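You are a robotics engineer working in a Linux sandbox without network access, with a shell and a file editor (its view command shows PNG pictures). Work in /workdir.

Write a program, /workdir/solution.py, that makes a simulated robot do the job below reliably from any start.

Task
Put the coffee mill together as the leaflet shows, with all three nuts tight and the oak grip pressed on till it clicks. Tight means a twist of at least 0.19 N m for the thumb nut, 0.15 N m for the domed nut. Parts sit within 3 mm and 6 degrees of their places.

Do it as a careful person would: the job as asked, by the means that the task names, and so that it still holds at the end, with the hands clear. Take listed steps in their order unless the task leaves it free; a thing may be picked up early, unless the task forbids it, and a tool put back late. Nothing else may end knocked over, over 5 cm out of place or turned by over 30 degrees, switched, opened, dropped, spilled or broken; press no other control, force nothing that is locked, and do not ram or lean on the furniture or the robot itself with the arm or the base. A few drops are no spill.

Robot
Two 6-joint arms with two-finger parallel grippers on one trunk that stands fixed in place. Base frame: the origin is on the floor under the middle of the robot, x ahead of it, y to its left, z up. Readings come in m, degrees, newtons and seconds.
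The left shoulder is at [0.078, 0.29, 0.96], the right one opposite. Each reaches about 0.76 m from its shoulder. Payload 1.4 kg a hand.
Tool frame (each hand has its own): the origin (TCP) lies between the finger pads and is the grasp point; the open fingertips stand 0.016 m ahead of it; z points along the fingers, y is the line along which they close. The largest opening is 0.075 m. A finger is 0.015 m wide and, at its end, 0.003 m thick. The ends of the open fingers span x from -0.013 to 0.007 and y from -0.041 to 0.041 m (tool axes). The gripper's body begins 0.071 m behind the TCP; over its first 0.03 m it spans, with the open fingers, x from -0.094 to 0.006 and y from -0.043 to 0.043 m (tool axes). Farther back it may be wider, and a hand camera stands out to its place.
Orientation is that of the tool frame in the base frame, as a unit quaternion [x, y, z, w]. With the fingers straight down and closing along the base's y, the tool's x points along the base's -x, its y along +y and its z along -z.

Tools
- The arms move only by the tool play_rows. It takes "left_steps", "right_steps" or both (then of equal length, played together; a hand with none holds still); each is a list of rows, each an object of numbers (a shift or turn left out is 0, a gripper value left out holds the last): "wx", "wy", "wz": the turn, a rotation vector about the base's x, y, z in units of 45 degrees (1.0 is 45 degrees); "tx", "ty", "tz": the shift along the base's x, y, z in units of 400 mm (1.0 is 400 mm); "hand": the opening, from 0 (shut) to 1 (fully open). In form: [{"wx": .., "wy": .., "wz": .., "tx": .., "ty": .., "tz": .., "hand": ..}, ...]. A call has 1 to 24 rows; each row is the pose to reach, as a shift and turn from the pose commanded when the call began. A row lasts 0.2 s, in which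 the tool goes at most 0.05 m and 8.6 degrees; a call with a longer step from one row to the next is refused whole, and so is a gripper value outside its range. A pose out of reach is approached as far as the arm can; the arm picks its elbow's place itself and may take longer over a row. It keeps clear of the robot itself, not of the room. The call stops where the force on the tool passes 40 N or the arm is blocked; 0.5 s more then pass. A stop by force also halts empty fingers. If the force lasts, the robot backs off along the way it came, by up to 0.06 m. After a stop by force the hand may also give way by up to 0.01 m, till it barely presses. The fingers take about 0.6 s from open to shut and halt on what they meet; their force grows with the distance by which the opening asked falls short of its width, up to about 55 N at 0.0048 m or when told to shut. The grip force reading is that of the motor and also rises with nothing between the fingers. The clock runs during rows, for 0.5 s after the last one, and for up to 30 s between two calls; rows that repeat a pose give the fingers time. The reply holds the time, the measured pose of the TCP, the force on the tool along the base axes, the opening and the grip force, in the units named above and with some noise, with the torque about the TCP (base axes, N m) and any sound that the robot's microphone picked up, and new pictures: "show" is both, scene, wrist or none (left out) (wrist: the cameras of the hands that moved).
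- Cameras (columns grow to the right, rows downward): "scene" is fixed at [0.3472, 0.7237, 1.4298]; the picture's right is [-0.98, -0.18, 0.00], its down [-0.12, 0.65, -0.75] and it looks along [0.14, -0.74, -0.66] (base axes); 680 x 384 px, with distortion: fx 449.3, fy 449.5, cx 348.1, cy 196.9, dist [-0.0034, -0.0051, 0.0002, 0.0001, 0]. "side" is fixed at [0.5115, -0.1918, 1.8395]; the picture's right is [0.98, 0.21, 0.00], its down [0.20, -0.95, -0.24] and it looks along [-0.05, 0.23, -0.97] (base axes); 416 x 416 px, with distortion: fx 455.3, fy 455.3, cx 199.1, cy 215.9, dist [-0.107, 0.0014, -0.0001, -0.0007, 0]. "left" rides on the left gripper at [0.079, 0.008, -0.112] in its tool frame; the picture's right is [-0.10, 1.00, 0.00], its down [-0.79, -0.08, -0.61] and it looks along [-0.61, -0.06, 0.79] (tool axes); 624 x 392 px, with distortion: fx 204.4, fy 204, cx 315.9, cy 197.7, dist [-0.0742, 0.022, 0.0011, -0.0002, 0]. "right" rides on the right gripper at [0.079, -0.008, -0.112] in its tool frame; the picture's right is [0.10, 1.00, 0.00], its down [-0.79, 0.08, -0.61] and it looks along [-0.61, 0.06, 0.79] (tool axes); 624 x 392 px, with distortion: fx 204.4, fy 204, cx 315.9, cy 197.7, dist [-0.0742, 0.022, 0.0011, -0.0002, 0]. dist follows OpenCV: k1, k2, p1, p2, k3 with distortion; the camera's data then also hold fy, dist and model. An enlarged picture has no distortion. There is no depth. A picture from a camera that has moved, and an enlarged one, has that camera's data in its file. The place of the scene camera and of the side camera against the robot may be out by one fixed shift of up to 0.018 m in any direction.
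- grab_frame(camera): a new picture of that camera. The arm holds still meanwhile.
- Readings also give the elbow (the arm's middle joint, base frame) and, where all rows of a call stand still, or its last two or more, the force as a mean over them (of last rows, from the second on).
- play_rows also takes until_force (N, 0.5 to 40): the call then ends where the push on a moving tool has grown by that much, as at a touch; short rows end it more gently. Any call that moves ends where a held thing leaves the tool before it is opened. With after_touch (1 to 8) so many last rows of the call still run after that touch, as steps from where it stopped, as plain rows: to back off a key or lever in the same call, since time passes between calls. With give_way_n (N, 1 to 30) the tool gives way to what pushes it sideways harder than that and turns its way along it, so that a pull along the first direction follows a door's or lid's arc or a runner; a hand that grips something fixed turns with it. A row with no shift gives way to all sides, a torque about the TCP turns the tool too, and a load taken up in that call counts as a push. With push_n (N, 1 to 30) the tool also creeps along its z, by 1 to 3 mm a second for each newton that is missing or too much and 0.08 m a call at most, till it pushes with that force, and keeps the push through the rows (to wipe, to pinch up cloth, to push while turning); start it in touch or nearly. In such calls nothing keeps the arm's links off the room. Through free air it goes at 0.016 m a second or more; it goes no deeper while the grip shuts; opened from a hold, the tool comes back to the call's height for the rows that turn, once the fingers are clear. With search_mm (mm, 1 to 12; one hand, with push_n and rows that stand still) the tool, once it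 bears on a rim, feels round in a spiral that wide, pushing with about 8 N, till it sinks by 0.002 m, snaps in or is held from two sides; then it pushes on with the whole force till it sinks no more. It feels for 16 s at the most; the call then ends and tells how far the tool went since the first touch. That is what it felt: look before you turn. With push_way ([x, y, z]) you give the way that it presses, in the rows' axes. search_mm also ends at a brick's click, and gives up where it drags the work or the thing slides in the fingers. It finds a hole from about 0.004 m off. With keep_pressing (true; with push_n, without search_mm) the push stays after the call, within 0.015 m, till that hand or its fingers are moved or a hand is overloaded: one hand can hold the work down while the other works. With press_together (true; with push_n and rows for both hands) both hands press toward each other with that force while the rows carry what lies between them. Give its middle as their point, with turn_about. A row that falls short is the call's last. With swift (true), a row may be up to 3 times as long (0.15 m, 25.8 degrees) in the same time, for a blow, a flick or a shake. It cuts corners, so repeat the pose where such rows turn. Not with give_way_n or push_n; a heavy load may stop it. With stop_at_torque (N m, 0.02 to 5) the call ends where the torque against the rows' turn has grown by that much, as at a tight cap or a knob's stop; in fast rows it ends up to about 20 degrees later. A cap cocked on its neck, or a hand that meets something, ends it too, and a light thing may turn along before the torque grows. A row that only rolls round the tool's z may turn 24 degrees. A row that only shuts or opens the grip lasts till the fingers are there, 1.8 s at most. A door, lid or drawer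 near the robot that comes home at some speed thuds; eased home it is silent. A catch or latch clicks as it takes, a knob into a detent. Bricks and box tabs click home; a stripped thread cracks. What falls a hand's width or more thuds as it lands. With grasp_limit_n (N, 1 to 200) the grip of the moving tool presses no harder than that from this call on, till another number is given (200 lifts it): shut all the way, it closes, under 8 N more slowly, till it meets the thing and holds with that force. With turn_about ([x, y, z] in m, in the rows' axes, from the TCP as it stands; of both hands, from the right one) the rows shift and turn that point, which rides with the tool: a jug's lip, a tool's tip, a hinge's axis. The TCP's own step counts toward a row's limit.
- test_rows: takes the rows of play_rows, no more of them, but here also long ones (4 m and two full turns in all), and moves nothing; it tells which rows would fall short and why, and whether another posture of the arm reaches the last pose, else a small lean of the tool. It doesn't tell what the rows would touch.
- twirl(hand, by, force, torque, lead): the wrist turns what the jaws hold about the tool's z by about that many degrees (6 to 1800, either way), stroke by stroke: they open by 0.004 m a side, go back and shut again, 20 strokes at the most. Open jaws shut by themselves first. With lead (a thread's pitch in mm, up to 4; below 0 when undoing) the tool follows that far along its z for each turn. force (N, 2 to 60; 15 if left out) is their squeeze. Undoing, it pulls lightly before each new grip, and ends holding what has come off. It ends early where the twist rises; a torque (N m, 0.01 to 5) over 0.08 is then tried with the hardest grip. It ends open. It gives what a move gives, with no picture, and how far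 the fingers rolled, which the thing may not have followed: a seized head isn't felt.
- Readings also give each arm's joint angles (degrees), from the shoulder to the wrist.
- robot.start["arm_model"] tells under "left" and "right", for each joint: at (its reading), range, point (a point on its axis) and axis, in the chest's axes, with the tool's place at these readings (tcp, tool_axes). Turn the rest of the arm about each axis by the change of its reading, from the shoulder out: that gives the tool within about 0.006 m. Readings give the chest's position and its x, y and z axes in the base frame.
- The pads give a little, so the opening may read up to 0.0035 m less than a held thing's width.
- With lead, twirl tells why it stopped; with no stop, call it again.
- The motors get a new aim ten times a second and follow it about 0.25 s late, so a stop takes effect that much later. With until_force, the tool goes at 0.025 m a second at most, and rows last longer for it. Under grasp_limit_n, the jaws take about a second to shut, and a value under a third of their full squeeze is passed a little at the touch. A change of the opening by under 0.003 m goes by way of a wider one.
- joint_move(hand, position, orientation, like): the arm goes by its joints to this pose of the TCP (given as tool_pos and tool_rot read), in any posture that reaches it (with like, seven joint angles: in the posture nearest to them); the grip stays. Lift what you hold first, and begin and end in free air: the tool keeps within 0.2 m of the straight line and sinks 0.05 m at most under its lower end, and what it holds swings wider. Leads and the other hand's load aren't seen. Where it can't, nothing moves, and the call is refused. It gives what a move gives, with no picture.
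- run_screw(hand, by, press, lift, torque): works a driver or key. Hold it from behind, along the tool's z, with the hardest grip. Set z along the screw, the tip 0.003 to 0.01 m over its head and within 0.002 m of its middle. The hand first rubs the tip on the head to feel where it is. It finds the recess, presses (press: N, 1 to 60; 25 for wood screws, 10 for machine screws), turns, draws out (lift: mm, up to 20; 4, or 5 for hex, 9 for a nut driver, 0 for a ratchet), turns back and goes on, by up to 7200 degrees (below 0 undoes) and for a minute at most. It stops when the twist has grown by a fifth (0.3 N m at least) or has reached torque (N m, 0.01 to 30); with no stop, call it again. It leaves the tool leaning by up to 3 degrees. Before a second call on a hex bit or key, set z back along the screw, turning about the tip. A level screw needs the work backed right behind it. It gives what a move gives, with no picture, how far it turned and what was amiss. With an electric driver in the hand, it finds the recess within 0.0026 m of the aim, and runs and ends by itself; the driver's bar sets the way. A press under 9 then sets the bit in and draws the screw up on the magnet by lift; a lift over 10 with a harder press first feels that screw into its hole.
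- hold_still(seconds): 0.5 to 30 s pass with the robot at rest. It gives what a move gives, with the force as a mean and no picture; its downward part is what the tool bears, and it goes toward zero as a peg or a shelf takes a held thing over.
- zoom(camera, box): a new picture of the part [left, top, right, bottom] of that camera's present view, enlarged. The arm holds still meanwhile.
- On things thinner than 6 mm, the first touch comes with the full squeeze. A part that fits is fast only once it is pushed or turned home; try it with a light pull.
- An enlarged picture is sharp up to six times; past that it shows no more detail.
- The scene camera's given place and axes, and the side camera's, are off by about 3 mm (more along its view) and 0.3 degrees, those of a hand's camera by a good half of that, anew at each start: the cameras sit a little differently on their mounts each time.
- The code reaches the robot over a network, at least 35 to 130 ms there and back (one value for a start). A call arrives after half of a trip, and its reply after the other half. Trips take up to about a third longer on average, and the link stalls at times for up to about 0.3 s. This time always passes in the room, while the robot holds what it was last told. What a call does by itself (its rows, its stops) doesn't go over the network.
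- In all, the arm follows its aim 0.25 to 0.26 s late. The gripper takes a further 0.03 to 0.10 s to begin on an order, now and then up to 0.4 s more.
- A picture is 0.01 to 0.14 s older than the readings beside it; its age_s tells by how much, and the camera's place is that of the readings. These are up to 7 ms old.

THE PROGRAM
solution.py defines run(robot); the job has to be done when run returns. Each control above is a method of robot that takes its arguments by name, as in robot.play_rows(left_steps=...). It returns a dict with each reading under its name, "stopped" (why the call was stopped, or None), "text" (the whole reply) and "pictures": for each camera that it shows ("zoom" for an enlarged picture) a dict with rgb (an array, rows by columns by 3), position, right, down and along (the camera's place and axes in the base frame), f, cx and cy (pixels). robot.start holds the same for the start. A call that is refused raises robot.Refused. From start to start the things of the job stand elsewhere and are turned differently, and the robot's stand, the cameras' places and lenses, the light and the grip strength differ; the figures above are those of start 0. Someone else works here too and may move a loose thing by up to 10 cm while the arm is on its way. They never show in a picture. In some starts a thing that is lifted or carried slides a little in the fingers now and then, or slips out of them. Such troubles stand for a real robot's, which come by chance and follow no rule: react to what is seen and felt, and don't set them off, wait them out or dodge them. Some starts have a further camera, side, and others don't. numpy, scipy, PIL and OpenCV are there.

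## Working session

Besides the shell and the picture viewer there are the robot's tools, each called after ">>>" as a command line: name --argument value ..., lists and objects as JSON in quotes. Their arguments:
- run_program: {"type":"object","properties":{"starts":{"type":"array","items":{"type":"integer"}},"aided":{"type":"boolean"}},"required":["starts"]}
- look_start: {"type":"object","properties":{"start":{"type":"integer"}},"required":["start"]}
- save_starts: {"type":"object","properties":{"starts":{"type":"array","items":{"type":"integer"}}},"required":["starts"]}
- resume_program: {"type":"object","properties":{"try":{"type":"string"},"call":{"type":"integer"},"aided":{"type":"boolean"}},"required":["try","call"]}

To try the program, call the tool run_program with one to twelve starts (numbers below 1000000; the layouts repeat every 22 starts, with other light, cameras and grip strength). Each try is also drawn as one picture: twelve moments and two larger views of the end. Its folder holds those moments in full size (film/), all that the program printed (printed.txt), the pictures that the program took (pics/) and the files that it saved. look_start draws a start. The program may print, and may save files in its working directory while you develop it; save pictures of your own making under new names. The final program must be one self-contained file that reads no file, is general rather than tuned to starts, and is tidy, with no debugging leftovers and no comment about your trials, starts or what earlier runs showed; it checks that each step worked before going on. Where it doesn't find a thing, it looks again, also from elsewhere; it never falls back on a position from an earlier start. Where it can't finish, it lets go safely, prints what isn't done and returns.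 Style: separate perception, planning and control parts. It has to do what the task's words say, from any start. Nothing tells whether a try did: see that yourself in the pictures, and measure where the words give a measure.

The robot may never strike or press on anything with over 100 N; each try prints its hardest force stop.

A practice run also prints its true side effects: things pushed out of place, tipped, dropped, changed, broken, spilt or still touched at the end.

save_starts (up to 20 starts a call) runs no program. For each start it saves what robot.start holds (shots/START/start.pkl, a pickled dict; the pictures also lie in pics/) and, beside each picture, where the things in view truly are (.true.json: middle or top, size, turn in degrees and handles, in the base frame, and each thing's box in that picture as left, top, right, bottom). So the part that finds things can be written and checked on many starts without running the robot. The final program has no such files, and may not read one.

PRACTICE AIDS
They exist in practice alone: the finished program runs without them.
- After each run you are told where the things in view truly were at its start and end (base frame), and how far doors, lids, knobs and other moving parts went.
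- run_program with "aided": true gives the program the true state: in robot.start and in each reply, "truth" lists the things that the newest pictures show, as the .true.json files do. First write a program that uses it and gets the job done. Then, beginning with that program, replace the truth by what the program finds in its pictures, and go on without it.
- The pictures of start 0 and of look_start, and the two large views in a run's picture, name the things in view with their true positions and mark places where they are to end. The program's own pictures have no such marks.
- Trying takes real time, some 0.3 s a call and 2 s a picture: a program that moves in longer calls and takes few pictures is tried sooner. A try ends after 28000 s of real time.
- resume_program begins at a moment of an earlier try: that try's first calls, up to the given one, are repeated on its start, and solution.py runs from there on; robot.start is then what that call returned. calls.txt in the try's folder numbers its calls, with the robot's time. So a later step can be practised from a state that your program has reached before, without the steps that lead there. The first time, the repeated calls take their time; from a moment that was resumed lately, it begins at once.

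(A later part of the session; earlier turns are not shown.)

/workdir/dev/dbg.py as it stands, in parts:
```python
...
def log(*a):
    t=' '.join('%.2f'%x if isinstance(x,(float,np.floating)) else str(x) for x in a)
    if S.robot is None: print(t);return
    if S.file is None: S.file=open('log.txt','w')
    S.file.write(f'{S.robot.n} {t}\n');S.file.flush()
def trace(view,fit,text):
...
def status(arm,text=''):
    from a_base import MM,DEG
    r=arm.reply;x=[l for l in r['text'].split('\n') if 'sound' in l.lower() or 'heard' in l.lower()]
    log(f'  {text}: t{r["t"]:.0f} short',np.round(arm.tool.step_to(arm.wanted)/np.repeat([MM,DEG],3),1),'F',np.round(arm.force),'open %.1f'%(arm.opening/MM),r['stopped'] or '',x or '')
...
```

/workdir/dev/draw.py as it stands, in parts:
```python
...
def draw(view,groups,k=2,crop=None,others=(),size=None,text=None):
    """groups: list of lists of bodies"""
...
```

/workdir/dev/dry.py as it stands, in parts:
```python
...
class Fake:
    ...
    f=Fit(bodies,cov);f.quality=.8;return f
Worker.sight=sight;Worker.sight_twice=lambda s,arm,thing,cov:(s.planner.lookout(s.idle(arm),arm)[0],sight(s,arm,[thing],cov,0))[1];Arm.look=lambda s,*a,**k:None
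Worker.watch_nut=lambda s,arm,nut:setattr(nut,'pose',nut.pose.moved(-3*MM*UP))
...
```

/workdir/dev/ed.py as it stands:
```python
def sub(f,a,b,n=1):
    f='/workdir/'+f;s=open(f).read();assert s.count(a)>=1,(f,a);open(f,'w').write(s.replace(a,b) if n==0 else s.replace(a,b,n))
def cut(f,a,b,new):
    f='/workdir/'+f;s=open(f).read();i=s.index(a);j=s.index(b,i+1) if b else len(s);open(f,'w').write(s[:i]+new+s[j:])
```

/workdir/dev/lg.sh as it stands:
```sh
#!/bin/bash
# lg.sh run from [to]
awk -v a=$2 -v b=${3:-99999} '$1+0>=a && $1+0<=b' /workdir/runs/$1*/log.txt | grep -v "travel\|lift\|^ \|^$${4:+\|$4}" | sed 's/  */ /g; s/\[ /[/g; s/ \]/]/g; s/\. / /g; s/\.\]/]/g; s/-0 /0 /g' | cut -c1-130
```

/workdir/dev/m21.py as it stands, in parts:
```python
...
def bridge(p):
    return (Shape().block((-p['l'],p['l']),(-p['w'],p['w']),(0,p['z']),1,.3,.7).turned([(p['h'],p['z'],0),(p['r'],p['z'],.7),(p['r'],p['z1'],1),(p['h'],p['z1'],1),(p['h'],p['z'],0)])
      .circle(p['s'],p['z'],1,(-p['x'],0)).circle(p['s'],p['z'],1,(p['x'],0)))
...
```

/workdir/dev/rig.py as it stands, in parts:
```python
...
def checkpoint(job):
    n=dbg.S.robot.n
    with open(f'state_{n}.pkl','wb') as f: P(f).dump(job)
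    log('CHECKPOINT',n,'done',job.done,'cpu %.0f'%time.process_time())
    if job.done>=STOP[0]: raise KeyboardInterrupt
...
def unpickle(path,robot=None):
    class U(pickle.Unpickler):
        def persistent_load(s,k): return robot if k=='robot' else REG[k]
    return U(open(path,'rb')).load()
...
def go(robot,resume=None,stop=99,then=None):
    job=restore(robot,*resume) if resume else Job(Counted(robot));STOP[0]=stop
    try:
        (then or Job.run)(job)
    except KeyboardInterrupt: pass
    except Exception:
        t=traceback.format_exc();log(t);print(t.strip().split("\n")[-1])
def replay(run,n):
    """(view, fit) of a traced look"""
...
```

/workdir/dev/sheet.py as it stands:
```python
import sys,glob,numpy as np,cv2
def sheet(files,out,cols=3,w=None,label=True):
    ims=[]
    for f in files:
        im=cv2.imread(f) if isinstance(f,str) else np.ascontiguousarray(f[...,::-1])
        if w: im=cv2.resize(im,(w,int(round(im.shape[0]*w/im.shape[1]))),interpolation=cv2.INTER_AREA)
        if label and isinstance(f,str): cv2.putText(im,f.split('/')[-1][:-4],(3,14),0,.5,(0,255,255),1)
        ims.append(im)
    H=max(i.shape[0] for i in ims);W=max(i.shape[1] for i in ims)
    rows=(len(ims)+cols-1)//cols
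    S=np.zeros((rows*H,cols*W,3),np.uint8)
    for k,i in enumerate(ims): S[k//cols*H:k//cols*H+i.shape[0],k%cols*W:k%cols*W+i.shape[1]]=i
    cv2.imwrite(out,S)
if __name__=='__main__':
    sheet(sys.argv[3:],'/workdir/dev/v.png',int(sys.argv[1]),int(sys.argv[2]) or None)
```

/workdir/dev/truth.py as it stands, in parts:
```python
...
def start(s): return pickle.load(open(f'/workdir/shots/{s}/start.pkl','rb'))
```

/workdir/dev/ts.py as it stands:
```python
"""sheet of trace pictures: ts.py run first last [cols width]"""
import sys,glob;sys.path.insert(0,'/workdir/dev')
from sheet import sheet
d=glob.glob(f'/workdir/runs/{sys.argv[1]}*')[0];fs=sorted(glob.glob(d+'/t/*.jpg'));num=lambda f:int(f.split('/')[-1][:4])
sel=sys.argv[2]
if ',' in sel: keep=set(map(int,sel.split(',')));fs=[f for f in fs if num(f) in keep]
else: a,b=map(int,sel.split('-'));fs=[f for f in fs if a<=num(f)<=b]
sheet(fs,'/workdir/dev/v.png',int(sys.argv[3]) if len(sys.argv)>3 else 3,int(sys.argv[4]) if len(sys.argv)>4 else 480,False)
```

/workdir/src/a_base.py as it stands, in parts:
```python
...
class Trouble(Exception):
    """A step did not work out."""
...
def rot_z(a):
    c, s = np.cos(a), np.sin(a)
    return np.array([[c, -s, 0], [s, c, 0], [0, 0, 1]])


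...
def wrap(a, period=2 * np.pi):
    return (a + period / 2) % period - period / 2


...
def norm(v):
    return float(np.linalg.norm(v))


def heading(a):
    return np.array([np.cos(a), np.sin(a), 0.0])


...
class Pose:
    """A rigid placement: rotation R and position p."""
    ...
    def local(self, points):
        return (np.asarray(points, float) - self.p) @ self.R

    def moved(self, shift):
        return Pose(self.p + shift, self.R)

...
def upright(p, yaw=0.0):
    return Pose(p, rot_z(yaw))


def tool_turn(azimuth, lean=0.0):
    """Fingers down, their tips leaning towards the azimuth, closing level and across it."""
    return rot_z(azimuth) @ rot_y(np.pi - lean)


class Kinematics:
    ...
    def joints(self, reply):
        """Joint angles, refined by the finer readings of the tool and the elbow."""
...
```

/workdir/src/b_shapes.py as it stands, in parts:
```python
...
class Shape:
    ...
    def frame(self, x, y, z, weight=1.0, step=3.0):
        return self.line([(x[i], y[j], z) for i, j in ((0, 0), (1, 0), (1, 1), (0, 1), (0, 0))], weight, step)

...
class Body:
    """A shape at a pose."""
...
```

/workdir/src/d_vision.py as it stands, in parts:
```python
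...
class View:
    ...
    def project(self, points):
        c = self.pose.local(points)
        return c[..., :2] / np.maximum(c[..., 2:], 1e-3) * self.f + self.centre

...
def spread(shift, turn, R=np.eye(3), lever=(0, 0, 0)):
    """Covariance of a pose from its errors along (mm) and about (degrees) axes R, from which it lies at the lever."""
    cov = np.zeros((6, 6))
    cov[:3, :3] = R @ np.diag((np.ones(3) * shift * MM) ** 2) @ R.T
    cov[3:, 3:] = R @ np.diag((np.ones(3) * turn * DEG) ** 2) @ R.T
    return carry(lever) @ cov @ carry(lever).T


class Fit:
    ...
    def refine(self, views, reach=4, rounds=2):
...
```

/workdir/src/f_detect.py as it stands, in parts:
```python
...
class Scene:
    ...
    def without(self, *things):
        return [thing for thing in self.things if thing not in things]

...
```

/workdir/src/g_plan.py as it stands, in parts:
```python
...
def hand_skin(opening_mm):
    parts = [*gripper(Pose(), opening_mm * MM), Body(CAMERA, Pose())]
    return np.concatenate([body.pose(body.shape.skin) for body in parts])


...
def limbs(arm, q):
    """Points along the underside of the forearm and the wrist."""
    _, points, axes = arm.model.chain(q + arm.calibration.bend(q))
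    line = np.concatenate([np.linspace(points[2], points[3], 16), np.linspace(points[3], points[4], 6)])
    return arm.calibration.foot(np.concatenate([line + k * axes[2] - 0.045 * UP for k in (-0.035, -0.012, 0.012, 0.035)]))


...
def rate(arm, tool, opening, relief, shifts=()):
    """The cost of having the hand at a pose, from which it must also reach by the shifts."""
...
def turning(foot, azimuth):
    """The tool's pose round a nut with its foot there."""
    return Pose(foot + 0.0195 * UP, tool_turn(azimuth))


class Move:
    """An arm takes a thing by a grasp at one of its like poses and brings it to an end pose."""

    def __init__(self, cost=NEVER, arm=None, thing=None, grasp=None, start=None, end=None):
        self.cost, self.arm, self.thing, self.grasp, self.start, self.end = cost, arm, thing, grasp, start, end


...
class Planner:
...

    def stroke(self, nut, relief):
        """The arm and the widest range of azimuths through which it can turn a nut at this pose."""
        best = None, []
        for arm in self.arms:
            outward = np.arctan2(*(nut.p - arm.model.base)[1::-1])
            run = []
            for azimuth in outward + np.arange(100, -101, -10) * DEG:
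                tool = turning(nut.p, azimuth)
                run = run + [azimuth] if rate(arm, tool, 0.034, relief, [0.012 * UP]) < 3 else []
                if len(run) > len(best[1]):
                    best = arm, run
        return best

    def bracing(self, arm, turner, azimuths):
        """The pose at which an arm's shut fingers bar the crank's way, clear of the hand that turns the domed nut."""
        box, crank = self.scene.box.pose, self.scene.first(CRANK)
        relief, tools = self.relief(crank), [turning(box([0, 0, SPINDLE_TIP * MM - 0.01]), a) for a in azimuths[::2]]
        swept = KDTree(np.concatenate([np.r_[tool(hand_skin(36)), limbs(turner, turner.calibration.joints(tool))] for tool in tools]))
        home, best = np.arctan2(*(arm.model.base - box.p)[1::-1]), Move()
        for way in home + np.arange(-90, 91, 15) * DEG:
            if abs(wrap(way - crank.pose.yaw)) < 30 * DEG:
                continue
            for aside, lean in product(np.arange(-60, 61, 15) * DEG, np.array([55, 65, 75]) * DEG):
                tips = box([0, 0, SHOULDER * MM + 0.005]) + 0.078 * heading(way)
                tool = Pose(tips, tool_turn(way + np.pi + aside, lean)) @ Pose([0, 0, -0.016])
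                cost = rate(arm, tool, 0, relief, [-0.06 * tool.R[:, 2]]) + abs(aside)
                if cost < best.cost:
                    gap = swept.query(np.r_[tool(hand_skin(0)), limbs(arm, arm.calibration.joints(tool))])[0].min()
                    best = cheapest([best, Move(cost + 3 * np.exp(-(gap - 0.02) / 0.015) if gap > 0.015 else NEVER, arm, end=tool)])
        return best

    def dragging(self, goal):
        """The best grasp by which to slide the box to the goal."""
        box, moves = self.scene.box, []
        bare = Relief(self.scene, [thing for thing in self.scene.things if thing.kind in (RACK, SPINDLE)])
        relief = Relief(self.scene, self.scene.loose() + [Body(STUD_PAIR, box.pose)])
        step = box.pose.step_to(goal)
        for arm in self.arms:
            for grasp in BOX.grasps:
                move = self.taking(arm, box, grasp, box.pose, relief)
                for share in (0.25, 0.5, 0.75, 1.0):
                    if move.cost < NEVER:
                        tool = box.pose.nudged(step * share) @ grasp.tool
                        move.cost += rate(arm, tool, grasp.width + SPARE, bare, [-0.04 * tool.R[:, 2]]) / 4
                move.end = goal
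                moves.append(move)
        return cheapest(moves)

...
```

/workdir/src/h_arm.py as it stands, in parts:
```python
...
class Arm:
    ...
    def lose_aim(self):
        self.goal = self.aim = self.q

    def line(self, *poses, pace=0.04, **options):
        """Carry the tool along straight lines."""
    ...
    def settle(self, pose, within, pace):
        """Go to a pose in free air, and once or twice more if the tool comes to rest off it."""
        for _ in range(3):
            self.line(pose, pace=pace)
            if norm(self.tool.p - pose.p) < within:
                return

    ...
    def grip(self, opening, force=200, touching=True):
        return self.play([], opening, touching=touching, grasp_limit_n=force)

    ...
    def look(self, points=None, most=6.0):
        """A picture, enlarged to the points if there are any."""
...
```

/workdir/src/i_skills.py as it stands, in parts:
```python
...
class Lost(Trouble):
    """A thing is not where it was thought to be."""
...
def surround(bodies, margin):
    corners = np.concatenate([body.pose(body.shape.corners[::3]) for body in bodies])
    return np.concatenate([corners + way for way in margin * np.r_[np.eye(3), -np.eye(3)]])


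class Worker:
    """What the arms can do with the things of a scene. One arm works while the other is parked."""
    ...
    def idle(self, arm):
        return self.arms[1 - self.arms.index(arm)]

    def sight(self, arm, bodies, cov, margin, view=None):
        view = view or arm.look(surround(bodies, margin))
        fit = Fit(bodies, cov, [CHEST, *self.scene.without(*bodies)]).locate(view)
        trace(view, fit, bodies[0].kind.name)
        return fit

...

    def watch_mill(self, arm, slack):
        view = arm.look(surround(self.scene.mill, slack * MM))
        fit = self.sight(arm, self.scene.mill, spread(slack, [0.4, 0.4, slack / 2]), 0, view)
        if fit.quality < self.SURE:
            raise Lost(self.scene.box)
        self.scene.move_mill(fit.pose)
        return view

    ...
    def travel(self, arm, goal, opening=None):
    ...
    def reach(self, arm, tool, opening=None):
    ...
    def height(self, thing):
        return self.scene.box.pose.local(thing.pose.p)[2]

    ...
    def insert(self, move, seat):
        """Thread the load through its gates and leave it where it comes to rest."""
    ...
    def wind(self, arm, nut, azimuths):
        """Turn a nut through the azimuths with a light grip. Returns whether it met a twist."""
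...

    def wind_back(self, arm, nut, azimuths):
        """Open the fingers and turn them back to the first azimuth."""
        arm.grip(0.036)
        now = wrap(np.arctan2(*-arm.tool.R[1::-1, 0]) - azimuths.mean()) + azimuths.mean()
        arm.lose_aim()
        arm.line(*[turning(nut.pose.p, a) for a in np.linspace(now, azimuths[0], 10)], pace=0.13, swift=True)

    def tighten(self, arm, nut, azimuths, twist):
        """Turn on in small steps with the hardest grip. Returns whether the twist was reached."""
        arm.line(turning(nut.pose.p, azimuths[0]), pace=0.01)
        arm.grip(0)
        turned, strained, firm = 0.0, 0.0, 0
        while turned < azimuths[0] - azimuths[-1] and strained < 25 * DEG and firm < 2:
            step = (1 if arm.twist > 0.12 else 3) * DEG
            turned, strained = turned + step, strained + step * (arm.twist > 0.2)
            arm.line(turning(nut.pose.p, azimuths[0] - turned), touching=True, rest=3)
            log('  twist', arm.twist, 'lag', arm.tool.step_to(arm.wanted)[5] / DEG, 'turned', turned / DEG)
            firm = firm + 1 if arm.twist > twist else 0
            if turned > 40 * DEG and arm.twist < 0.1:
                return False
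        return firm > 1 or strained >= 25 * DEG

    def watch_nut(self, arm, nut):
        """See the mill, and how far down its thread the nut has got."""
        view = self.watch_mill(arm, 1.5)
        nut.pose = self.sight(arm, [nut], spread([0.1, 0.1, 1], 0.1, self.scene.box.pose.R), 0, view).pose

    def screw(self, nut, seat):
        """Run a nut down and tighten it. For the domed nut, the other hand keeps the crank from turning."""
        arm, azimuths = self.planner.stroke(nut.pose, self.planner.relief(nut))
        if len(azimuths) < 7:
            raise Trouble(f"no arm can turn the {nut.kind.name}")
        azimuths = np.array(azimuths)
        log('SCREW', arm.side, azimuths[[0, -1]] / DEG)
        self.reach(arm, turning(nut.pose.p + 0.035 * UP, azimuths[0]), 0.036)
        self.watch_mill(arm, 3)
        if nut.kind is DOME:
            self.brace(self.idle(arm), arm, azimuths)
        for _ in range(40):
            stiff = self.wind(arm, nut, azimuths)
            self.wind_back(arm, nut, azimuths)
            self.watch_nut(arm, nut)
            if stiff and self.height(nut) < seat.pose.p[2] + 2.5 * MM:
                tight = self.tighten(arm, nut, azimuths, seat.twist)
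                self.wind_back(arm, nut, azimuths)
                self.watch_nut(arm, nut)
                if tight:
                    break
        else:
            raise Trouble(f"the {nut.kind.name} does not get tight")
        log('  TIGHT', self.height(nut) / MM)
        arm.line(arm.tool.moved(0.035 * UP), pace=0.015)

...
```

```bash
cd /workdir; python - <<'E'
import sys;sys.path.insert(0,'dev')
from ed import *
cut('src/g_plan.py','    def stroke(self','    def dragging','''    def stroke(self, nut, relief):
        """The arm and the widest range of azimuths through which it can turn a nut at this pose."""
        options = []
        for arm in self.arms:
            azimuths = np.arctan2(*(nut.p - arm.model.base)[1::-1]) + np.arange(100, -101, -10) * DEG
            free = [rate(arm, turning(nut.p, azimuth), 0.034, relief, [0.012 * UP]) < 3 for azimuth in azimuths]
            options.append((arm, azimuths[longest_run(free)]))
        return max(options, key=lambda option: len(option[1]))

    def bracing(self, arm, turner, azimuths):
        """Where an arm's shut fingers bar the crank's way, and the azimuths that this leaves to the hand on the domed nut."""
        box, crank = self.scene.box.pose, self.scene.first(CRANK)
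        relief, posts = self.relief(crank), []
        home = np.arctan2(*(arm.model.base - box.p)[1::-1])
        for way, aside, lean, roll in np.array([*product(range(-80, 81, 20), (-40, -20, 0, 20, 40), (40, 52, 64, 76), (-90, -60, 0, 60, 90))]) * DEG:
            tips = box([0, 0, SHOULDER * MM]) + 0.072 * heading(home + way)
            tool = Pose(tips, tool_turn(home + way + np.pi + aside, lean) @ rot_z(roll)) @ Pose([0, 0, -0.016])
            cost = rate(arm, tool, 0, relief, [-0.06 * tool.R[:, 2]])
            posts.append(Move(cost + 0.5 * abs(aside) + 0.5 * np.cos(lean), arm, end=tool))
        tools = [turning(box([0, 0, SPINDLE_TIP * MM - 0.01]), azimuth) for azimuth in azimuths]
        swept = [KDTree(np.r_[tool(hand_skin(36)), limbs(turner, turner.calibration.joints(tool))]) for tool in tools]
        best, left = Move(), []
        for post in sorted(posts, key=lambda post: post.cost):
            if post.cost >= best.cost:
                break
            points = np.r_[post.end(hand_skin(0)[::3]), limbs(arm, arm.calibration.joints(post.end))]
            low = crank.pose.local(points[points[:, 2] < box.p[2] + 0.23])
            if np.linalg.norm(low[:, :2] - np.clip(low[:, :2], 0, [0.097, 0]), axis=1).min() < 0.02:
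                continue
            run = longest_run([tree.query(points, distance_upper_bound=0.025)[0].min() > 0.025 for tree in swept])
            post.cost += (len(azimuths) - len(azimuths[run])) / 5
            if len(azimuths[run]) > 7 and post.cost < best.cost:
                best, left = post, azimuths[run]
        return best, left

''')
sub('src/g_plan.py','''class Move:''','''def longest_run(flags):
    """The slice of the longest unbroken row of true flags."""
    runs = ndimage.find_objects(ndimage.label(flags)[0])
    return max((run for run, in runs), key=lambda run: run.stop - run.start, default=slice(0, 0))


class Move:''')
cut('src/i_skills.py','    def screw(self',None,'''    def watch_crank(self, arm):
        """See the mill, and which way its crank points. Returns the crank's turn in the box's frame."""
        crank, box = self.scene.first(CRANK), self.scene.box
        hub = box.pose([0, 0, SHOULDER * MM])
        view = arm.look(np.r_[surround(self.scene.mill, 0), [hub + 0.1 * heading(a) for a in np.arange(8) * np.pi / 4]])
        self.watch_mill(arm, 2, view)
        others = [thing for thing in self.scene.without(crank) if thing.kind is not GRIP]
        fits = [Fit([Body(crank.shape, box.pose @ upright([0, 0, SHOULDER * MM], yaw))], spread(0.7, [0.5, 0.5, 3]), others).refine([view], 6, 3)
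                for yaw in np.arange(0, 360, 4) * DEG]
        fit = max(fits, key=lambda fit: fit.quality * min(fit.shown, 60))
        trace(view, fit, 'crank')
        if fit.quality < self.SURE:
            raise Lost(crank)
        change = fit.pose @ crank.pose.inv()
        for thing in self.scene.mill:
            if thing.kind in (CRANK, GRIP):
                thing.pose = change @ thing.pose
        return (box.pose.inv() @ crank.pose).yaw

    def hover(self, nut):
        """Bring a hand over a nut. Returns the arm, and the azimuths through which it can turn there."""
        arm, azimuths = self.planner.stroke(nut.pose, self.planner.relief(nut))
        if len(azimuths) < 7:
            raise Trouble(f"no arm can turn the {nut.kind.name}")
        log('HOVER', arm.side, azimuths[[0, -1]] / DEG)
        self.reach(arm, turning(nut.pose.p + 0.035 * UP, azimuths[0]), 0.036)
        self.watch_mill(arm, 3)
        return arm, azimuths

    def screw(self, nut, seat):
        """Run a nut down and tighten it. For the domed nut, the other hand keeps the crank from turning."""
        arm, azimuths = self.hover(nut)
        holder = self.idle(arm)
        if nut.kind is DOME:
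            azimuths = self.brace(holder, arm, azimuths)
        for _ in range(40):
            stiff = self.wind(arm, nut, azimuths)
            self.wind_back(arm, nut, azimuths)
            self.watch_nut(arm, nut)
            if stiff and self.height(nut) < seat.pose.p[2] + 3.5 * MM:
                tight = self.tighten(arm, nut, azimuths, seat.twist)
                self.wind_back(arm, nut, azimuths)
                self.watch_nut(arm, nut)
                if tight:
                    break
        else:
            raise Trouble(f"the {nut.kind.name} does not get tight")
        log('  TIGHT', self.height(nut) / MM)
        arm.line(arm.tool.moved(0.035 * UP), pace=0.015)
        if nut.kind is DOME:
            holder.line(holder.tool.moved(-0.06 * holder.tool.R[:, 2]), pace=0.015)
            self.watch_crank(arm)

    def brace(self, arm, turner, azimuths):
        """Put an arm's shut fingers in the crank's way. Returns the azimuths left to the turning hand."""
        self.watch_crank(turner)
        move, azimuths = self.planner.bracing(arm, turner, azimuths)
        if not move.arm:
            raise Trouble("no hand can hold the crank")
        log('BRACE', move.cost, move.end.p, move.end.R[:, 2], move.end.R[:, 0], azimuths[[0, -1]] / DEG)
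        place = self.scene.box.pose.inv() @ move.end
        self.wind_back(turner, self.scene.first(DOME).pose.p + 0.035 * UP, azimuths)
        self.travel(arm, arm.calibration.joints(move.end.moved(-0.06 * move.end.R[:, 2])), 0)
        self.watch_mill(arm, 3)
        arm.settle(self.scene.box.pose @ place, 2 * MM, 0.012)
        status(arm, 'braced')
        self.watch_mill(turner, 3)
        return azimuths

    def set_crank(self):
        """Turn the tight domed nut, and the crank with it, till the crank points along the bridge."""
        nut, crank = self.scene.first(DOME), self.scene.first(CRANK)
        turn = (self.scene.box.pose.inv() @ crank.pose).yaw
        if abs(turn) < 2.5 * DEG:
            return
        arm, azimuths = self.hover(nut)
        for _ in range(8):
            turn = self.watch_crank(arm)
            log('  crank at', turn / DEG)
            if abs(turn) < 2.5 * DEG:
                break
            turn = min(turn % (2 * np.pi), azimuths[0] - azimuths[-1]) if abs(turn) > 20 * DEG else turn
            first = azimuths[0] + min(turn, 0)
            self.wind_back(arm, nut.pose.p + 0.035 * UP, np.r_[first, azimuths[1:]])
            arm.line(turning(nut.pose.p, first), pace=0.01)
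            arm.grip(0, 15)
            arm.line(*[turning(nut.pose.p, first - a) for a in np.linspace(0, turn, 10)[1:]], pace=0.03, touching=True)
            arm.grip(0.036)
            arm.lose_aim()
            arm.line(arm.tool.moved(0.035 * UP), pace=0.015)
        else:
            raise Trouble("the crank does not stay along the bridge")
''')
cut('src/i_skills.py','    def wind_back','    def tighten','''    def wind_back(self, arm, foot, azimuths):
        """Open the fingers and turn them back to the first azimuth, round a nut with its foot there."""
        arm.grip(0.036)
        now = wrap(np.arctan2(*-arm.tool.R[1::-1, 0]) - azimuths.mean()) + azimuths.mean()
        arm.lose_aim()
        arm.line(*[turning(foot, a) for a in np.linspace(now, azimuths[0], 10)], pace=0.13, swift=True)

''')
sub('src/i_skills.py','self.wind_back(arm, nut, azimuths)','self.wind_back(arm, nut.pose.p, azimuths)',0)
sub('src/i_skills.py','''    def watch_mill(self, arm, slack):
        view = arm.look(surround(self.scene.mill, slack * MM))
        fit = self.sight(arm, self.scene.mill,''','''    def watch_mill(self, arm, slack, view=None):
        view = view or arm.look(surround(self.scene.mill, slack * MM))
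        fit = self.sight(arm, [part for part in self.scene.mill if part.kind not in (CRANK, GRIP)],''')
E
cat > solution.py <<'E'
import sys; sys.path[:0]=['/workdir/dev','/workdir/src']
from rig import *
def then(job):
    job.worker.screw(job.scene.mill[-1],SEATS[8]); checkpoint(job); job.run()
def run(robot): go(robot,('029_start20',591),stop=15,then=then)
E
cat > dev/r1.py <<'E'
from dry import *
job=unpickle('/workdir/runs/029_start20/state_591.pkl');F=Fake(truth.start(20))
for a in job.arms: a.robot=F;F.q[a.side]=a.aim
Worker.watch_crank=lambda s,a:0
t=time.time();job.run();print(time.time()-t)
E
sed -i 's/Worker.sight=sight;/Worker.sight=sight;Worker.watch_crank=lambda s,a:0;/' dev/dry.py
cd dev; python r1.py
```

```text
MOVE spring True 1.85 left [ 0.48 -0.04  0.74] lean 19.79
MOVE grind wheel True 0.25 right [ 0.44 -0.14  0.74] lean 19.82
MOVE collar True 1.45 left [0.58 0.13 0.74] lean 19.79
MOVE crank False 0.90 left [0.52 0.04 0.74] lean 30.00
MOVE crank True 0.36 left [0.42 0.33 0.74] lean 9.67
MOVE domed nut True 0.27 right [ 0.5  -0.21  0.74] lean 19.82
HOVER left [  56.05 -143.95]
BRACE 0.14 [ 0.3  -0.    0.93] [-0.16  0.96 -0.24] [-0.83 -0.27 -0.49] [  56.05 -143.95]
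MOVE oak grip True 0.12 left [0.5  0.25 0.74] lean 9.86
3.162424325942993
```

>>> resume_program --try "029_start20" --call 591

```text
start 20: the program ran to its end; ended at 1103 s after 258 calls; force stops 0; side effects: none; picture: runs/030_start20/film.png
truly, at the start (base frame, m): mill box middle [0.423, 0.115, 0.816], turned 133.0 degrees; grounds drawer middle [0.219, 0.134, 0.763], turned -50.0 degrees; ring burr middle [0.291, 0.419, 0.75], turned -33.0 degrees; burr spindle middle [0.65, 0.047, 0.82], turned -60.0 degrees; copper hopper middle [0.398, 0.303, 0.76], turned 36.0 degrees; iron bridge middle [0.589, -0.122, 0.748], turned 6.0 degrees; coil spring middle [0.473, -0.04, 0.748], turned 107.0 degrees; grind wheel middle [0.436, -0.14, 0.746], turned -122.0 degrees; nylon collar middle [0.579, 0.134, 0.745], turned -78.0 degrees; iron crank middle [0.529, 0.002, 0.757], turned -72.0 degrees; long brass spacer middle [0.416, -0.066, 0.761], turned -115.0 degrees; long brass spacer middle [0.478, -0.165, 0.761], turned -149.0 degrees; domed nut middle [0.5, -0.214, 0.751], turned 127.0 degrees; oak grip middle [0.499, 0.245, 0.758], turned 123.0 degrees; thumb nut middle [0.287, 0.056, 0.746], turned 80.0 degrees; thumb nut middle [0.342, -0.07, 0.746], turned -106.0 degrees
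truly, at the end (base frame, m): mill box middle [0.28, 0.086, 0.816], turned 178.0 degrees; grounds drawer middle [0.28, 0.105, 0.777], turned 178.0 degrees; ring burr middle [0.28, 0.084, 0.828], turned -3.0 degrees; burr spindle middle [0.28, 0.084, 0.874], turned -92.0 degrees; copper hopper middle [0.279, 0.084, 0.848], turned 13.0 degrees; iron bridge middle [0.28, 0.084, 0.878], turned -3.0 degrees; coil spring middle [0.28, 0.084, 0.894], turned 132.0 degrees; grind wheel middle [0.28, 0.083, 0.908], turned -87.0 degrees; nylon collar middle [0.281, 0.083, 0.919], turned -109.0 degrees; iron crank middle [0.406, 0.366, 0.757], turned 90.0 degrees; long brass spacer middle [0.333, 0.082, 0.849], turned -106.0 degrees; long brass spacer middle [0.226, 0.086, 0.849], turned -78.0 degrees; domed nut middle [0.5, -0.214, 0.751], turned 127.0 degrees; oak grip middle [0.499, 0.245, 0.758], turned 123.0 degrees; thumb nut middle [0.226, 0.086, 0.888], turned 77.0 degrees; thumb nut middle [0.334, 0.082, 0.888], turned -132.0 degrees
AttributeError: 'NoneType' object has no attribute 'side'
```

```bash
cd /workdir; dev/lg.sh 030 591 999 'see box\|off \|grip:\|wound\|see thumb'; tail -12 runs/030*/log.txt
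```

```text
591 HOVER right [166.17 46.17]
601 see thumb nut q0.84 n70 d [-0.1 -0.3 -0.6 0.1 0 0]
607 see thumb nut q0.86 n72 d [0 0 -0.2 0 0 0]
613 see thumb nut q0.86 n75 d [0 0 -0.3 0 0 0]
619 see thumb nut q0.85 n72 d [0 0 -0.3 0 0 0]
625 see thumb nut q0.87 n72 d [0 0 -0.4 0 0 0]
631 see thumb nut q0.86 n71 d [0 0 -0.4 0 0 0]
637 see thumb nut q0.86 n72 d [0 0 -0.4 0 0 0]
643 see thumb nut q0.84 n75 d [0 -0.1 -0.3 0 0 -0]
649 see thumb nut q0.82 n72 d [0 0 -0.3 0 0 -0]
655 see thumb nut q0.85 n75 d [0.1 0 -0.2 0 0 -0]
661 see thumb nut q0.85 n74 d [0 0 -0.2 0 0 -0]
667 see thumb nut q0.82 n70 d [0 -0.1 -0.6 0 0 0]
673 see thumb nut q0.86 n73 d [0 0 -0.2 0 0 -0]
679 see thumb nut q0.84 n75 d [0 0 -0.4 0 0 0]
685 see thumb nut q0.83 n72 d [0 0 -0.2 0 0 -0]
691 see thumb nut q0.85 n72 d [0 0 -0.3 0 0 -0]
697 see thumb nut q0.85 n70 d [0 0 -0.3 0 0 0]
703 see thumb nut q0.82 n72 d [0 0 -0.3 0 0 -0]
709 see thumb nut q0.85 n75 d [0 0 0 0 0 -0]
712 twist 0.09 lag -0.83 turned 3.00
713 twist 0.08 lag -1.36 turned 6.00
714 twist 0.15 lag -1.47 turned 9.00
715 twist 0.14 lag -1.65 turned 10.00
716 twist 0.13 lag -1.42 turned 11.00
717 twist 0.13 lag -1.10 turned 12.00
718 twist 0.14 lag -1.35 turned 13.00
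719 twist 0.12 lag -1.45 turned 14.00
720 twist 0.16 lag -1.45 turned 17.00
721 twist 0.25 lag -2.17 turned 18.00
722 twist 0.18 lag -1.82 turned 19.00
723 twist 0.23 lag -2.47 turned 20.00
724 twist 0.20 lag -2.17 turned 21.00
725 twist 0.30 lag -2.54 turned 22.00
726 twist 0.29 lag -2.89 turned 23.00
727 twist 0.26 lag -2.56 turned 24.00
728 twist 0.30 lag -2.97 turned 25.00
729 twist 0.34 lag -2.54 turned 26.00
732 see thumb nut q0.81 n70 d [0 0 -0.1 0 0 0]
732 TIGHT 140.11
733 CHECKPOINT 733 done 11 cpu 6
733 MOVE spring True 1.86 right [0.48 -0.04 0.74] lean 20.15
736 see spring q0.74 n63 d [2.3 2.5 -1.5 0.2 -0.1 0]
738 see spring q0.65 n61 d [2 0.1 -1 -0.4 0.7 0]
742 see spring q0.71 n51 d [2 0.4 1.3 -0.7 0.2 -0.1]
745 see spring q0.69 n52 d [0.4 1 -2.3 0.4 1.4 -0.1]
747 see both q0.56 n69 d [-2.6 0.5 -1.5 0.5 -0.6 -0]
748 miss [-1.24 2.84 0.26 0.25 0.06 0.29]
749 miss [-0.16 -0.75 -1.12 -0.68 -0.31 -0.02]
751 miss [-1.15 -1.11 -2.04 -0.51 0.24 0.05]
752 miss [-0.45 -0.65 -2.7 -0.42 0.08 0.02]
753 miss [-0.92 -0.26 -2.74 -0.4 0.07 0.1]
754 miss [-0.4 -0.26 -3.76 -0.47 -0.18 0.03]
755 gate -3.7 at [-1.59 -1.62]: t981 short [-1.2 -1.1 -4.2 -0.3 0.2 0.1] F [0 1 0] open 17.0 
759 see spring q0.71 n50 d [2.1 -0.9 2.2 0.8 0.8 -0.5]
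760 see both q0.67 n67 d [-1.9 -4.1 3.8 0.1 -0.4 -0]
760 miss [-0.64 4.05 -5.16 -0.9 -0.5 0.49]
761 miss [0.65 0.68 -0.66 -0.13 -0.17 -0.12]
762 miss [-0.83 1.32 -1 -0.08 0.07 0.19]
763 miss [-0.85 0.05 -0.34 -0.32 0.05 -0.19]
764 miss [-0.61 0.41 -0.54 -0.41 -0.18 0.22]
765 miss [-0.45 0.6 -0.22 -0.3 -0.11 -0.12]
766 miss [0.1 -0.38 0.15 -0.62 -0.36 0.3]
767 gate -7.2 at [-0.02 -0.03]: t993 short [-0.1 0.3 -0.8 0.1 0 0] F [0 1 0] open 17.0 
768 home -0.5: t995 short [0 0.3 -2.5 0 0.3 -0.1] F [0 0 4] open 17.0 
772 see spring q0.76 n38 d [0.2 0.4 -2 -0.1 -0.4 0.1]
773 see both q0.71 n88 d [-0.1 -0.2 0.9 1.4 0.3 0]
773 SEATED spring [-0.09 -0.23 -1.1 -1.29 0.04 0.08]
773 CHECKPOINT 773 done 12 cpu 8
773 MOVE grind wheel True 0.26 right [0.44 -0.14 0.74] lean 20.23
776 see grind wheel q0.82 n119 d [0.1 -0.3 1.7 -0.2 -0.1 0]
778 see grind wheel q0.83 n117 d [0.6 -0.6 -0.2 0 0 0]
782 see grind wheel q0.82 n112 d [2.8 -0.6 -0.4 0.2 0.2 -0.3]
785 see grind wheel q0.80 n112 d [0 0 0 0 0 0]
787 see both q0.52 n185 d [0.6 2.1 -2.3 -0.4 0.2 0]
788 miss [-2.31 0.37 -2.21 -0.39 0.17 0.24]
789 miss [-0.21 -0.73 -1.53 -0.6 -0.25 -0.04]
791 miss [1.15 1.16 1.72 -0.03 -0.31 -0.22]
792 miss [-0.6 0.88 0.24 -0.16 -0.04 0.05]
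793 miss [-0.94 -0.36 0.13 -0.43 0.02 0.01]
794 miss [-0.88 -0.83 -0.81 -0.66 -0.17 -0.02]
795 miss [-1.06 -0.74 -0.81 -0.66 -0.16 0]
796 miss [-0.51 0.28 -1.01 -0.41 -0.29 0.01]
797 gate -6.3 at [-0.55 0.69]: t1033 short [0 0.4 -1.7 0.1 0 0] F [0 0 -1] open 39.6 
798 home -0.4: t1035 short [0.4 0 -2.6 -0.2 0.2 0] F [0 1 -1] open 39.6 
802 see grind wheel q0.74 n104 d [-1.1 -1.8 1.4 -0.2 0.1 0]
803 see both q0.53 n188 d [0.9 2.4 -2.7 -0.1 0.3 -0]
803 SEATED grind wheel [0.26 -0.52 -1.38 0.38 -0.33 -0]
803 CHECKPOINT 803 done 13 cpu 11
803 MOVE collar True 1.95 left [0.58 0.13 0.74] lean 19.87
806 see collar q0.77 n85 d [1.7 1.6 0.8 -0.2 0 0]
808 see collar q0.83 n84 d [0.6 0.1 -1 0 0 -0]
814 see collar q0.81 n72 d [1.3 1.3 3.1 0.3 0.2 0.1]
817 see collar q0.73 n72 d [0.1 -0.2 -0.1 -0.3 0 -0]
819 see both q0.39 n108 d [0.9 -2.4 -2.9 -0.2 -0.7 0]
820 miss [0.86 -2.41 2.18 -0.29 -0.59 -0.36]
821 miss [0.66 -1.88 2.01 -0.13 -0.55 -0.11]
822 miss [-0.73 0.7 1.29 0.66 -0.42 -0.04]
824 miss [0.98 -0.93 0.72 0.12 -0.24 0]
825 miss [-0.01 -0.41 0.68 0.37 -0.1 -0.06]
826 gate -8.5 at [-0.52 -2.11]: t1071 short [-0.6 -1.5 0.5 -0.4 0.1 -0.1] F [0 0 0] open 24.8 
827 home 1.1: t1072 short [-0.2 -0.9 -4.1 -0.3 0.2 -0.1] F [0 1 5] open 24.8 
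831 see collar q0.74 n72 d [-0.4 2.6 1.8 -0.9 0.2 0]
832 see both q0.44 n118 d [1.1 -2.1 -3.2 1.2 -0.5 0]
832 SEATED collar [-0.71 -0.5 -1.34 -0.3 0.28 0.02]
832 CHECKPOINT 832 done 14 cpu 13
832 MOVE crank False 0.90 left [0.52 0.04 0.74] lean 30.00
835 see crank q0.76 n122 d [5.2 -2.8 -4.4 -0.9 -0.3 -0.2]
837 see crank q0.72 n136 d [-0.6 -2.8 -0.3 -0.3 0.5 -0.2]
841 see crank q0.66 n91 d [0.3 -0.1 0.1 1.2 -0.8 -0]
844 see crank q0.69 n101 d [-0.1 2.5 -1.5 1.5 0.4 0.1]
846 down: t1100 short [2.1 1.1 1.2 0.2 -0.5 -0.1] F [0 0 -1] open 18.4 
849 see crank q0.72 n121 d [-0.4 -3.1 -4.3 0.8 0 -0.1]
849 Traceback (most recent call last):
                                                                    ~~~~~~~^^
  File "/workdir/src/j_job.py", line 69, in run
    step()
    ~~~~^^
  File "/workdir/src/j_job.py", line 67, in <lambda>
    steps = [self.survey, self.make_room] + [lambda seat=seat: self.fit(seat) for seat in SEATS]
                                                               ~~~~~~~~^^^^^^
  File "/workdir/src/j_job.py", line 51, in fit
    log('MOVE', seat.kind.name, seats, move.cost, move.arm.side, move.start.p, 'lean', np.arccos(-(move.end @ move.grasp.tool).R[2, 2]) / DEG)
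                                                  ^^^^^^^^^^^^^
AttributeError: 'NoneType' object has no attribute 'side'
```

```bash
cd /workdir; cat dev/m20.py dev/m21.py dev/pfit.py; sed -n 1,22p dev/m19.py; python dev/ts.py 030 772,773,802,803,831,832,837,849 4 470
```

```text
from m19 import *
def scaled(make,P,run,pairs,fixed=(),show=(0,),keep=()):
    """dimensions from (near, side) pairs: scale first, then every one"""
    ims=[];Qs=[]
    for i,(a,b) in enumerate(pairs):
        obs=pair(run,a,b);v,f=replay(run,a)[-1];w=obs[1][0];best=None
        T=Fit([Body(make(P),f.pose)],spread(1.5,1),obs[0][2]).locate(v).pose;Q=dict(P)
        o=[[v,T,obs[0][2]]];Q=pfit(make,Q,o,[k for k in P if k not in fixed and k not in keep],spread(1,1),iters=6,reach=6,sig=.3,verbose=False);T=o[0][1]
        for s in np.arange(.96,1.08,.005):
            Ps={k:x*s if k not in fixed else x for k,x in Q.items()};Ts=Pose(v.pose.p+s*(T.p-v.pose.p),T.R)
            q=Fit([Body(make(Ps),Ts)],spread(.15,.1),obs[1][2]).refine([w],3).quality
            if best is None or q>best[0]: best=q,s,Ps,Ts
        _,s,Q,T=best;obs[0][1]=obs[1][1]=T;print('scale %.3f q %.2f'%(s,best[0]),end=' ')
        Q=pfit(make,Q,obs,[k for k in P if k not in fixed],spread(1,1),iters=7,reach=4,shared=True,sig=1.);Qs.append(Q)
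        if i in show: ims+=[draw(o[0],[[Body(make(Q),o[1])]],2,20,others=o[2],size=(380,380)) for o in obs]
    return ims
if __name__=='__main__':
    ims=scaled(ring,dict(hb=15.8,rb=20.3,r=23.1,zb=2.4,zt=19.2,rt=22.2,h=19.8,w=3.6,l=27.7,z1=8.8,z0=2,z=20),'025',[(216,217),(184,186),(201,202)],show=(0,1),keep=('r',))
    ims+=scaled(tubep,dict(r=7.18,h=3.2,z=41,c=.6),'025',[(314,315),(347,348),(329,331),(282,284),(299,300)],show=(2,3),keep=('r',))
    sheet(ims,'/workdir/dev/v.png',4)
from m20 import *
def bridge(p):
    return (Shape().block((-p['l'],p['l']),(-p['w'],p['w']),(0,p['z']),1,.3,.7).turned([(p['h'],p['z'],0),(p['r'],p['z'],.7),(p['r'],p['z1'],1),(p['h'],p['z1'],1),(p['h'],p['z'],0)])
      .circle(p['s'],p['z'],1,(-p['x'],0)).circle(p['s'],p['z'],1,(p['x'],0)))
def nut(p):
    return Shape().turned([(p['h'],0,.3),(p['rb'],0,.6),(p['r'],p['zb'],0),(p['r'],p['zt'],.5),(p['rt'],p['z'],1),(p['h'],p['z'],1),(p['h'],0,0)])
if __name__=='__main__':
    ims=scaled(bridge,dict(l=66,w=12,z=11.8,r=10.6,z1=16,h=6.3,s=3.54,x=54),'026',[(402,404),(432,433)],show=(0,1),keep=('x',))
    ims+=scaled(nut,dict(h=3.39,rb=12,r=12.45,zb=.4,zt=11.1,rt=11.85,z=12.2),'026',[(447,449),(478,480),(465,466),(491,492)],show=(1,3),keep=('r',))
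    sheet(ims,'/workdir/dev/v.png',4)
from draw import *
def pfit(make,P,obs,free,cov,iters=8,sig=3.,reach=5,verbose=True,shared=False):
    """obs: list of [view,pose,others]; each with own pose unless shared"""
    P={k:v+1e-2*(k in free)*.37 for k,v in P.items()};P0=dict(P);n=len(free);g0=[o[1] for o in obs]
    for it in range(iters):
        S=make(P);Sd=[make({**P,k:P[k]+1e-4}) for k in free]
        N=n+6*(1 if shared else len(obs));H=np.zeros((N,N));g=np.zeros(N);Q=[]
        H[:n,:n]=np.eye(n)/sig**2;g[:n]=-np.array([P[k]-P0[k] for k in free])/sig**2
        width=max(.7,2.5*.7**it)
        for j,(v,T,oth) in enumerate(obs):
            b=[Body(S,T)];o=Outline(b,v,oth)
            if len(o.points)<5: Q.append(0);continue
            eye=T.local(v.pose.p);E=S.contour(eye);seen=v.sees(T(E[:,:3]),[*b,*oth])
            J6=o.jacobian(T.p);Jp=np.zeros((len(J6),n))
            for k,s in enumerate(Sd):
                E2=s.contour(eye)
                if len(E2)==len(E): Jp[:,k]=(J6[:,:3]*(((E2-E)[seen,:3])@T.R.T)).sum(1)/1e-4
            pl,st=o.peaks(v,reach);pull=st/(1+(pl/width)**2)**2;c=pull.argmax(1);r=pl[np.arange(len(c)),c];w=pull.max(1)*o.weight/.3**2*.3
            Q.append((st*np.exp(-.5*pl**2)).max(1)@o.weight/o.weight.sum())
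            jj=0 if shared else j
            idx=np.r_[np.arange(n),n+6*jj+np.arange(6)];J=np.c_[Jp,J6]
            H[np.ix_(idx,idx)]+=J.T*w@J;g[idx]+=J.T@(w*r)
        for j in range(1 if shared else len(obs)):
            s=slice(n+6*j,n+6*j+6);I=np.linalg.inv(cov);H[s,s]+=I;g[s]-=I@g0[j].step_to(obs[j][1])
        x=np.linalg.solve(H,g)
        for k,f in enumerate(free): P[f]+=x[k]
        for j,o in enumerate(obs): jj=0 if shared else j;o[1]=o[1].nudged(x[n+6*jj:n+6*jj+6])
    sd=np.sqrt(np.diag(np.linalg.inv(H))[:n])
    if verbose: print('Q',np.round(Q,2)[:14]);print(' '.join(f'{k}={P[k]:.2f}({s:.2f})' for k,s in zip(free,sd)))
    return P
from rig import *
from load import *
from pfit import pfit
builtins.log=lambda *a:None
def ring(p):
    s=Shape().turned([(p['hb'],0,.7),(p['rb'],0,.2),(p['r'],p['zb'],.3),(p['r'],p['zt'],1),(p['rt'],p['z'],.3),(p['h'],p['z'],1),(p['hb'],0,0)])
    w,l,z=p['w'],p['l'],p['z1']
    for k in(-1,1):
        s.block((-w,w),(22.7*k,l*k),(p['z0'],z)).line([(-w,22.8*k,z),(-w,l*k,z),(w,l*k,z),(w,22.8*k,z)],1,1)
        for x in(-w,w): s.line([(x,l*k,p['z0']),(x,l*k,z)],.7,1).line([(x,22.8*k,p['z0']),(x,22.8*k,z)],.5,1)
    return s
def hopper(p): return Shape().turned([(p['hb'],0,.5),(p['r0'],0,.5),(p['r0'],p['z1'],.5),(p['r'],p['z'],1),(p['h'],p['z'],1),(p['h1'],p['z2'],.7),(p['hb'],p['z2']-2,0),(p['hb'],0,0)])
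def spindle(p):
    s=Shape().turned([(0,0,0),(p['rp']-.7,0,0),(p['rp'],1,0),(p['rp'],p['z0'],0),(p['r0'],p['z0'],.7),(p['r1'],p['z1'],.7),(0,p['z1'],0)],outline=1)
    s.turned([(p['r'],p['z1'],.5),(p['r'],p['z2']-.5,.5),(p['r']-.5,p['z2'],.5),(0,p['z2'],0)],outline=1)
    s.block((-p['s'],p['s']),(-p['s'],p['s']),(p['z2'],p['z3']),1,1,.5)
    return s.turned([(p['rt'],p['z3'],0),(p['rt'],p['z']-1.2,0),(2,p['z'],.7),(0,p['z'],0)],outline=1)
def tubep(p): return tube(p['r'],p['h'],p['z'],p['c'])
def pair(run,a,b):
    v,f=[x for x in replay(run,a)][-1];w,g=replay(run,b)[-1]
    oth=[o for o in g.others if o.shape not in (PALM,*FINGERS.values())]+v.riders
    w.riders=[]
```

View /workdir/dev/v.png

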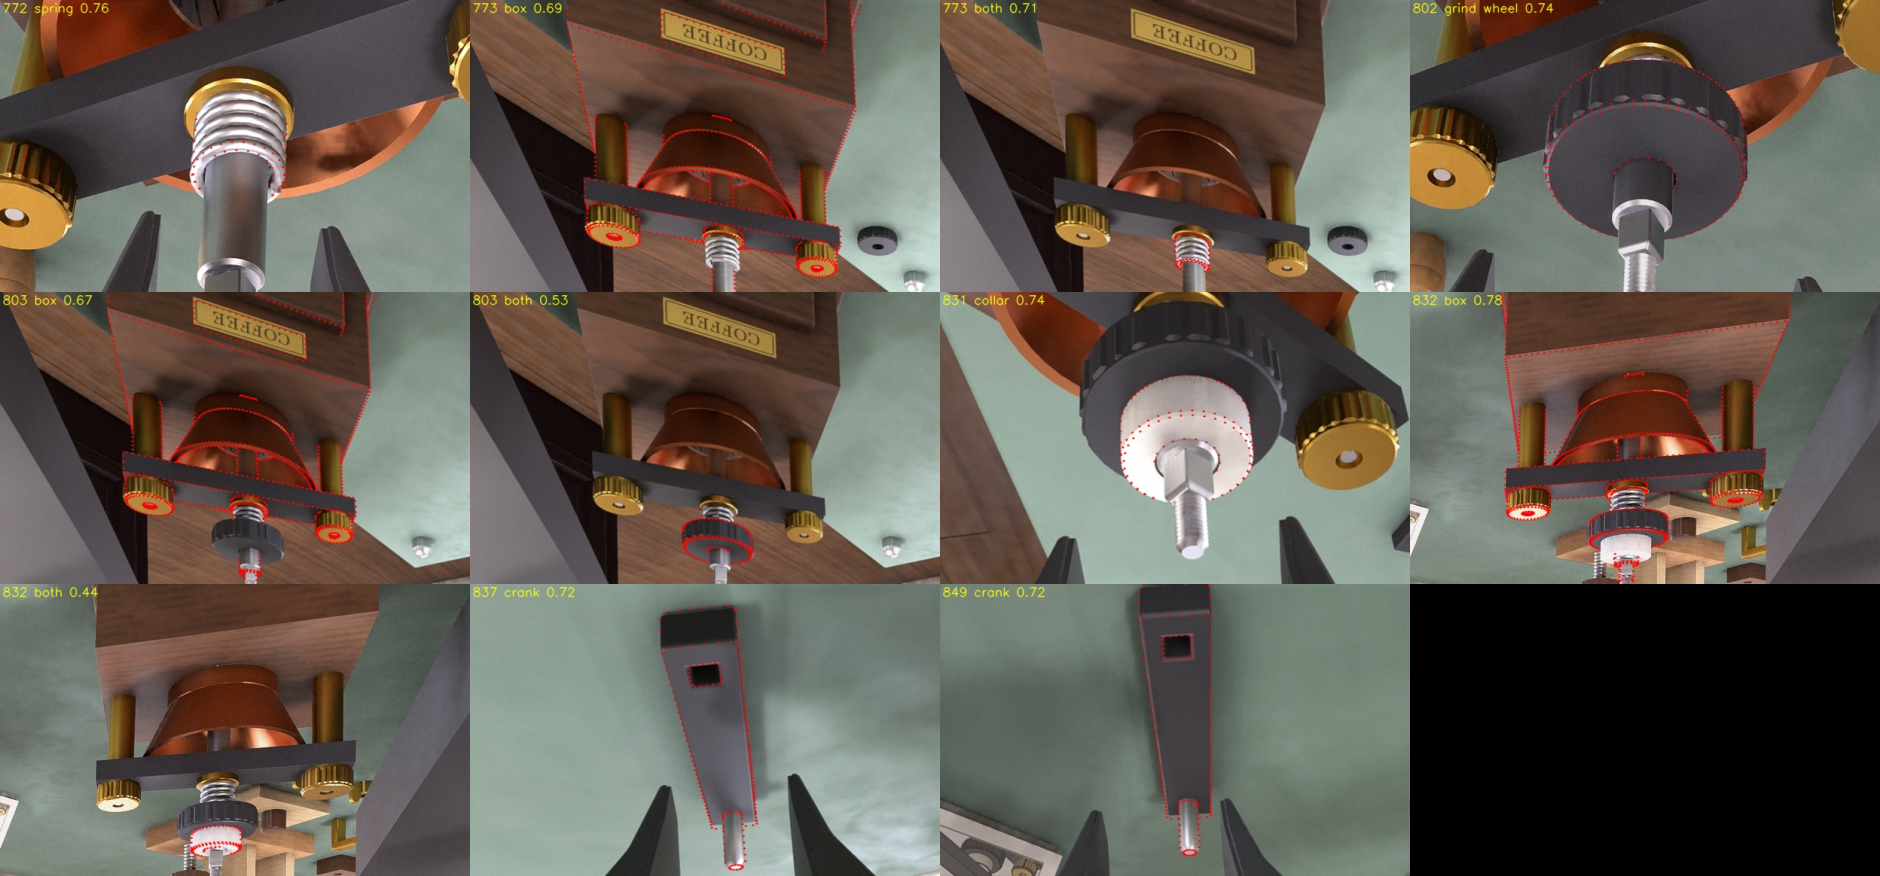

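```bash
cd /workdir; cat dev/draw.py; cat > dev/m22.py <<'E'
from m20 import *
ims=[]
for n in (738,742,759,772):
    v,f=replay('030',n)[-1];ims.append(draw(v,[[Body(f.members[0][0],f.pose)]],0,10,others=f.others,size=(460,460)))
sheet(ims,'/workdir/dev/v.png',4)
E
cd dev; python - <<'E'
from m20 import *
ims=[]
for n in (738,742,759,772):
    v,f=replay('030',n)[-1];p=v.project(f.pose(SPRING.shape.corners));a,b=p.min(0)-15,p.max(0)+15;c=(a+b)/2;h=(b-a).max()/2
    ims.append(cv2.resize(cv2.getRectSubPix(v.rgb,(int(2*h),int(2*h)),tuple(c)),(400,400),interpolation=cv2.INTER_CUBIC))
cv2.imwrite('v.png',np.hstack(ims)[...,::-1])
E
```

```text
import sys,pickle; sys.path[:0]=['/workdir/dev','/workdir/src']
from d_vision import *
from sheet import sheet
np.set_printoptions(precision=2,suppress=True,linewidth=170)
def draw(view,groups,k=2,crop=None,others=(),size=None,text=None):
    """groups: list of lists of bodies"""
    im=cv2.resize(view.rgb,None,fx=k,fy=k,interpolation=cv2.INTER_CUBIC);allp=[]
    cols=[(255,0,0),(0,255,255),(255,0,255),(0,0,255),(255,255,0)]
    for i,g in enumerate(groups):
        o=Outline(g,view,others)
        for p in (o.pixels+.5)*k-.5: cv2.circle(im,(int(p[0]*16),int(p[1]*16)),12,cols[i%5],-1,cv2.LINE_AA,4);allp.append(p)
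    if crop and allp:
        allp=np.array(allp);lo=np.maximum(allp.min(0)-crop,0).astype(int);hi=(allp.max(0)+crop).astype(int)
        im=im[lo[1]:hi[1],lo[0]:hi[0]]
    if size:
        s=min(size[0]/im.shape[1],size[1]/im.shape[0]);im=cv2.resize(im,None,fx=s,fy=s,interpolation=cv2.INTER_AREA if s<1 else cv2.INTER_CUBIC)
    im=np.ascontiguousarray(im)
    if text: cv2.putText(im,text,(3,16),0,.55,(255,255,0),1,cv2.LINE_AA)
    return im
```

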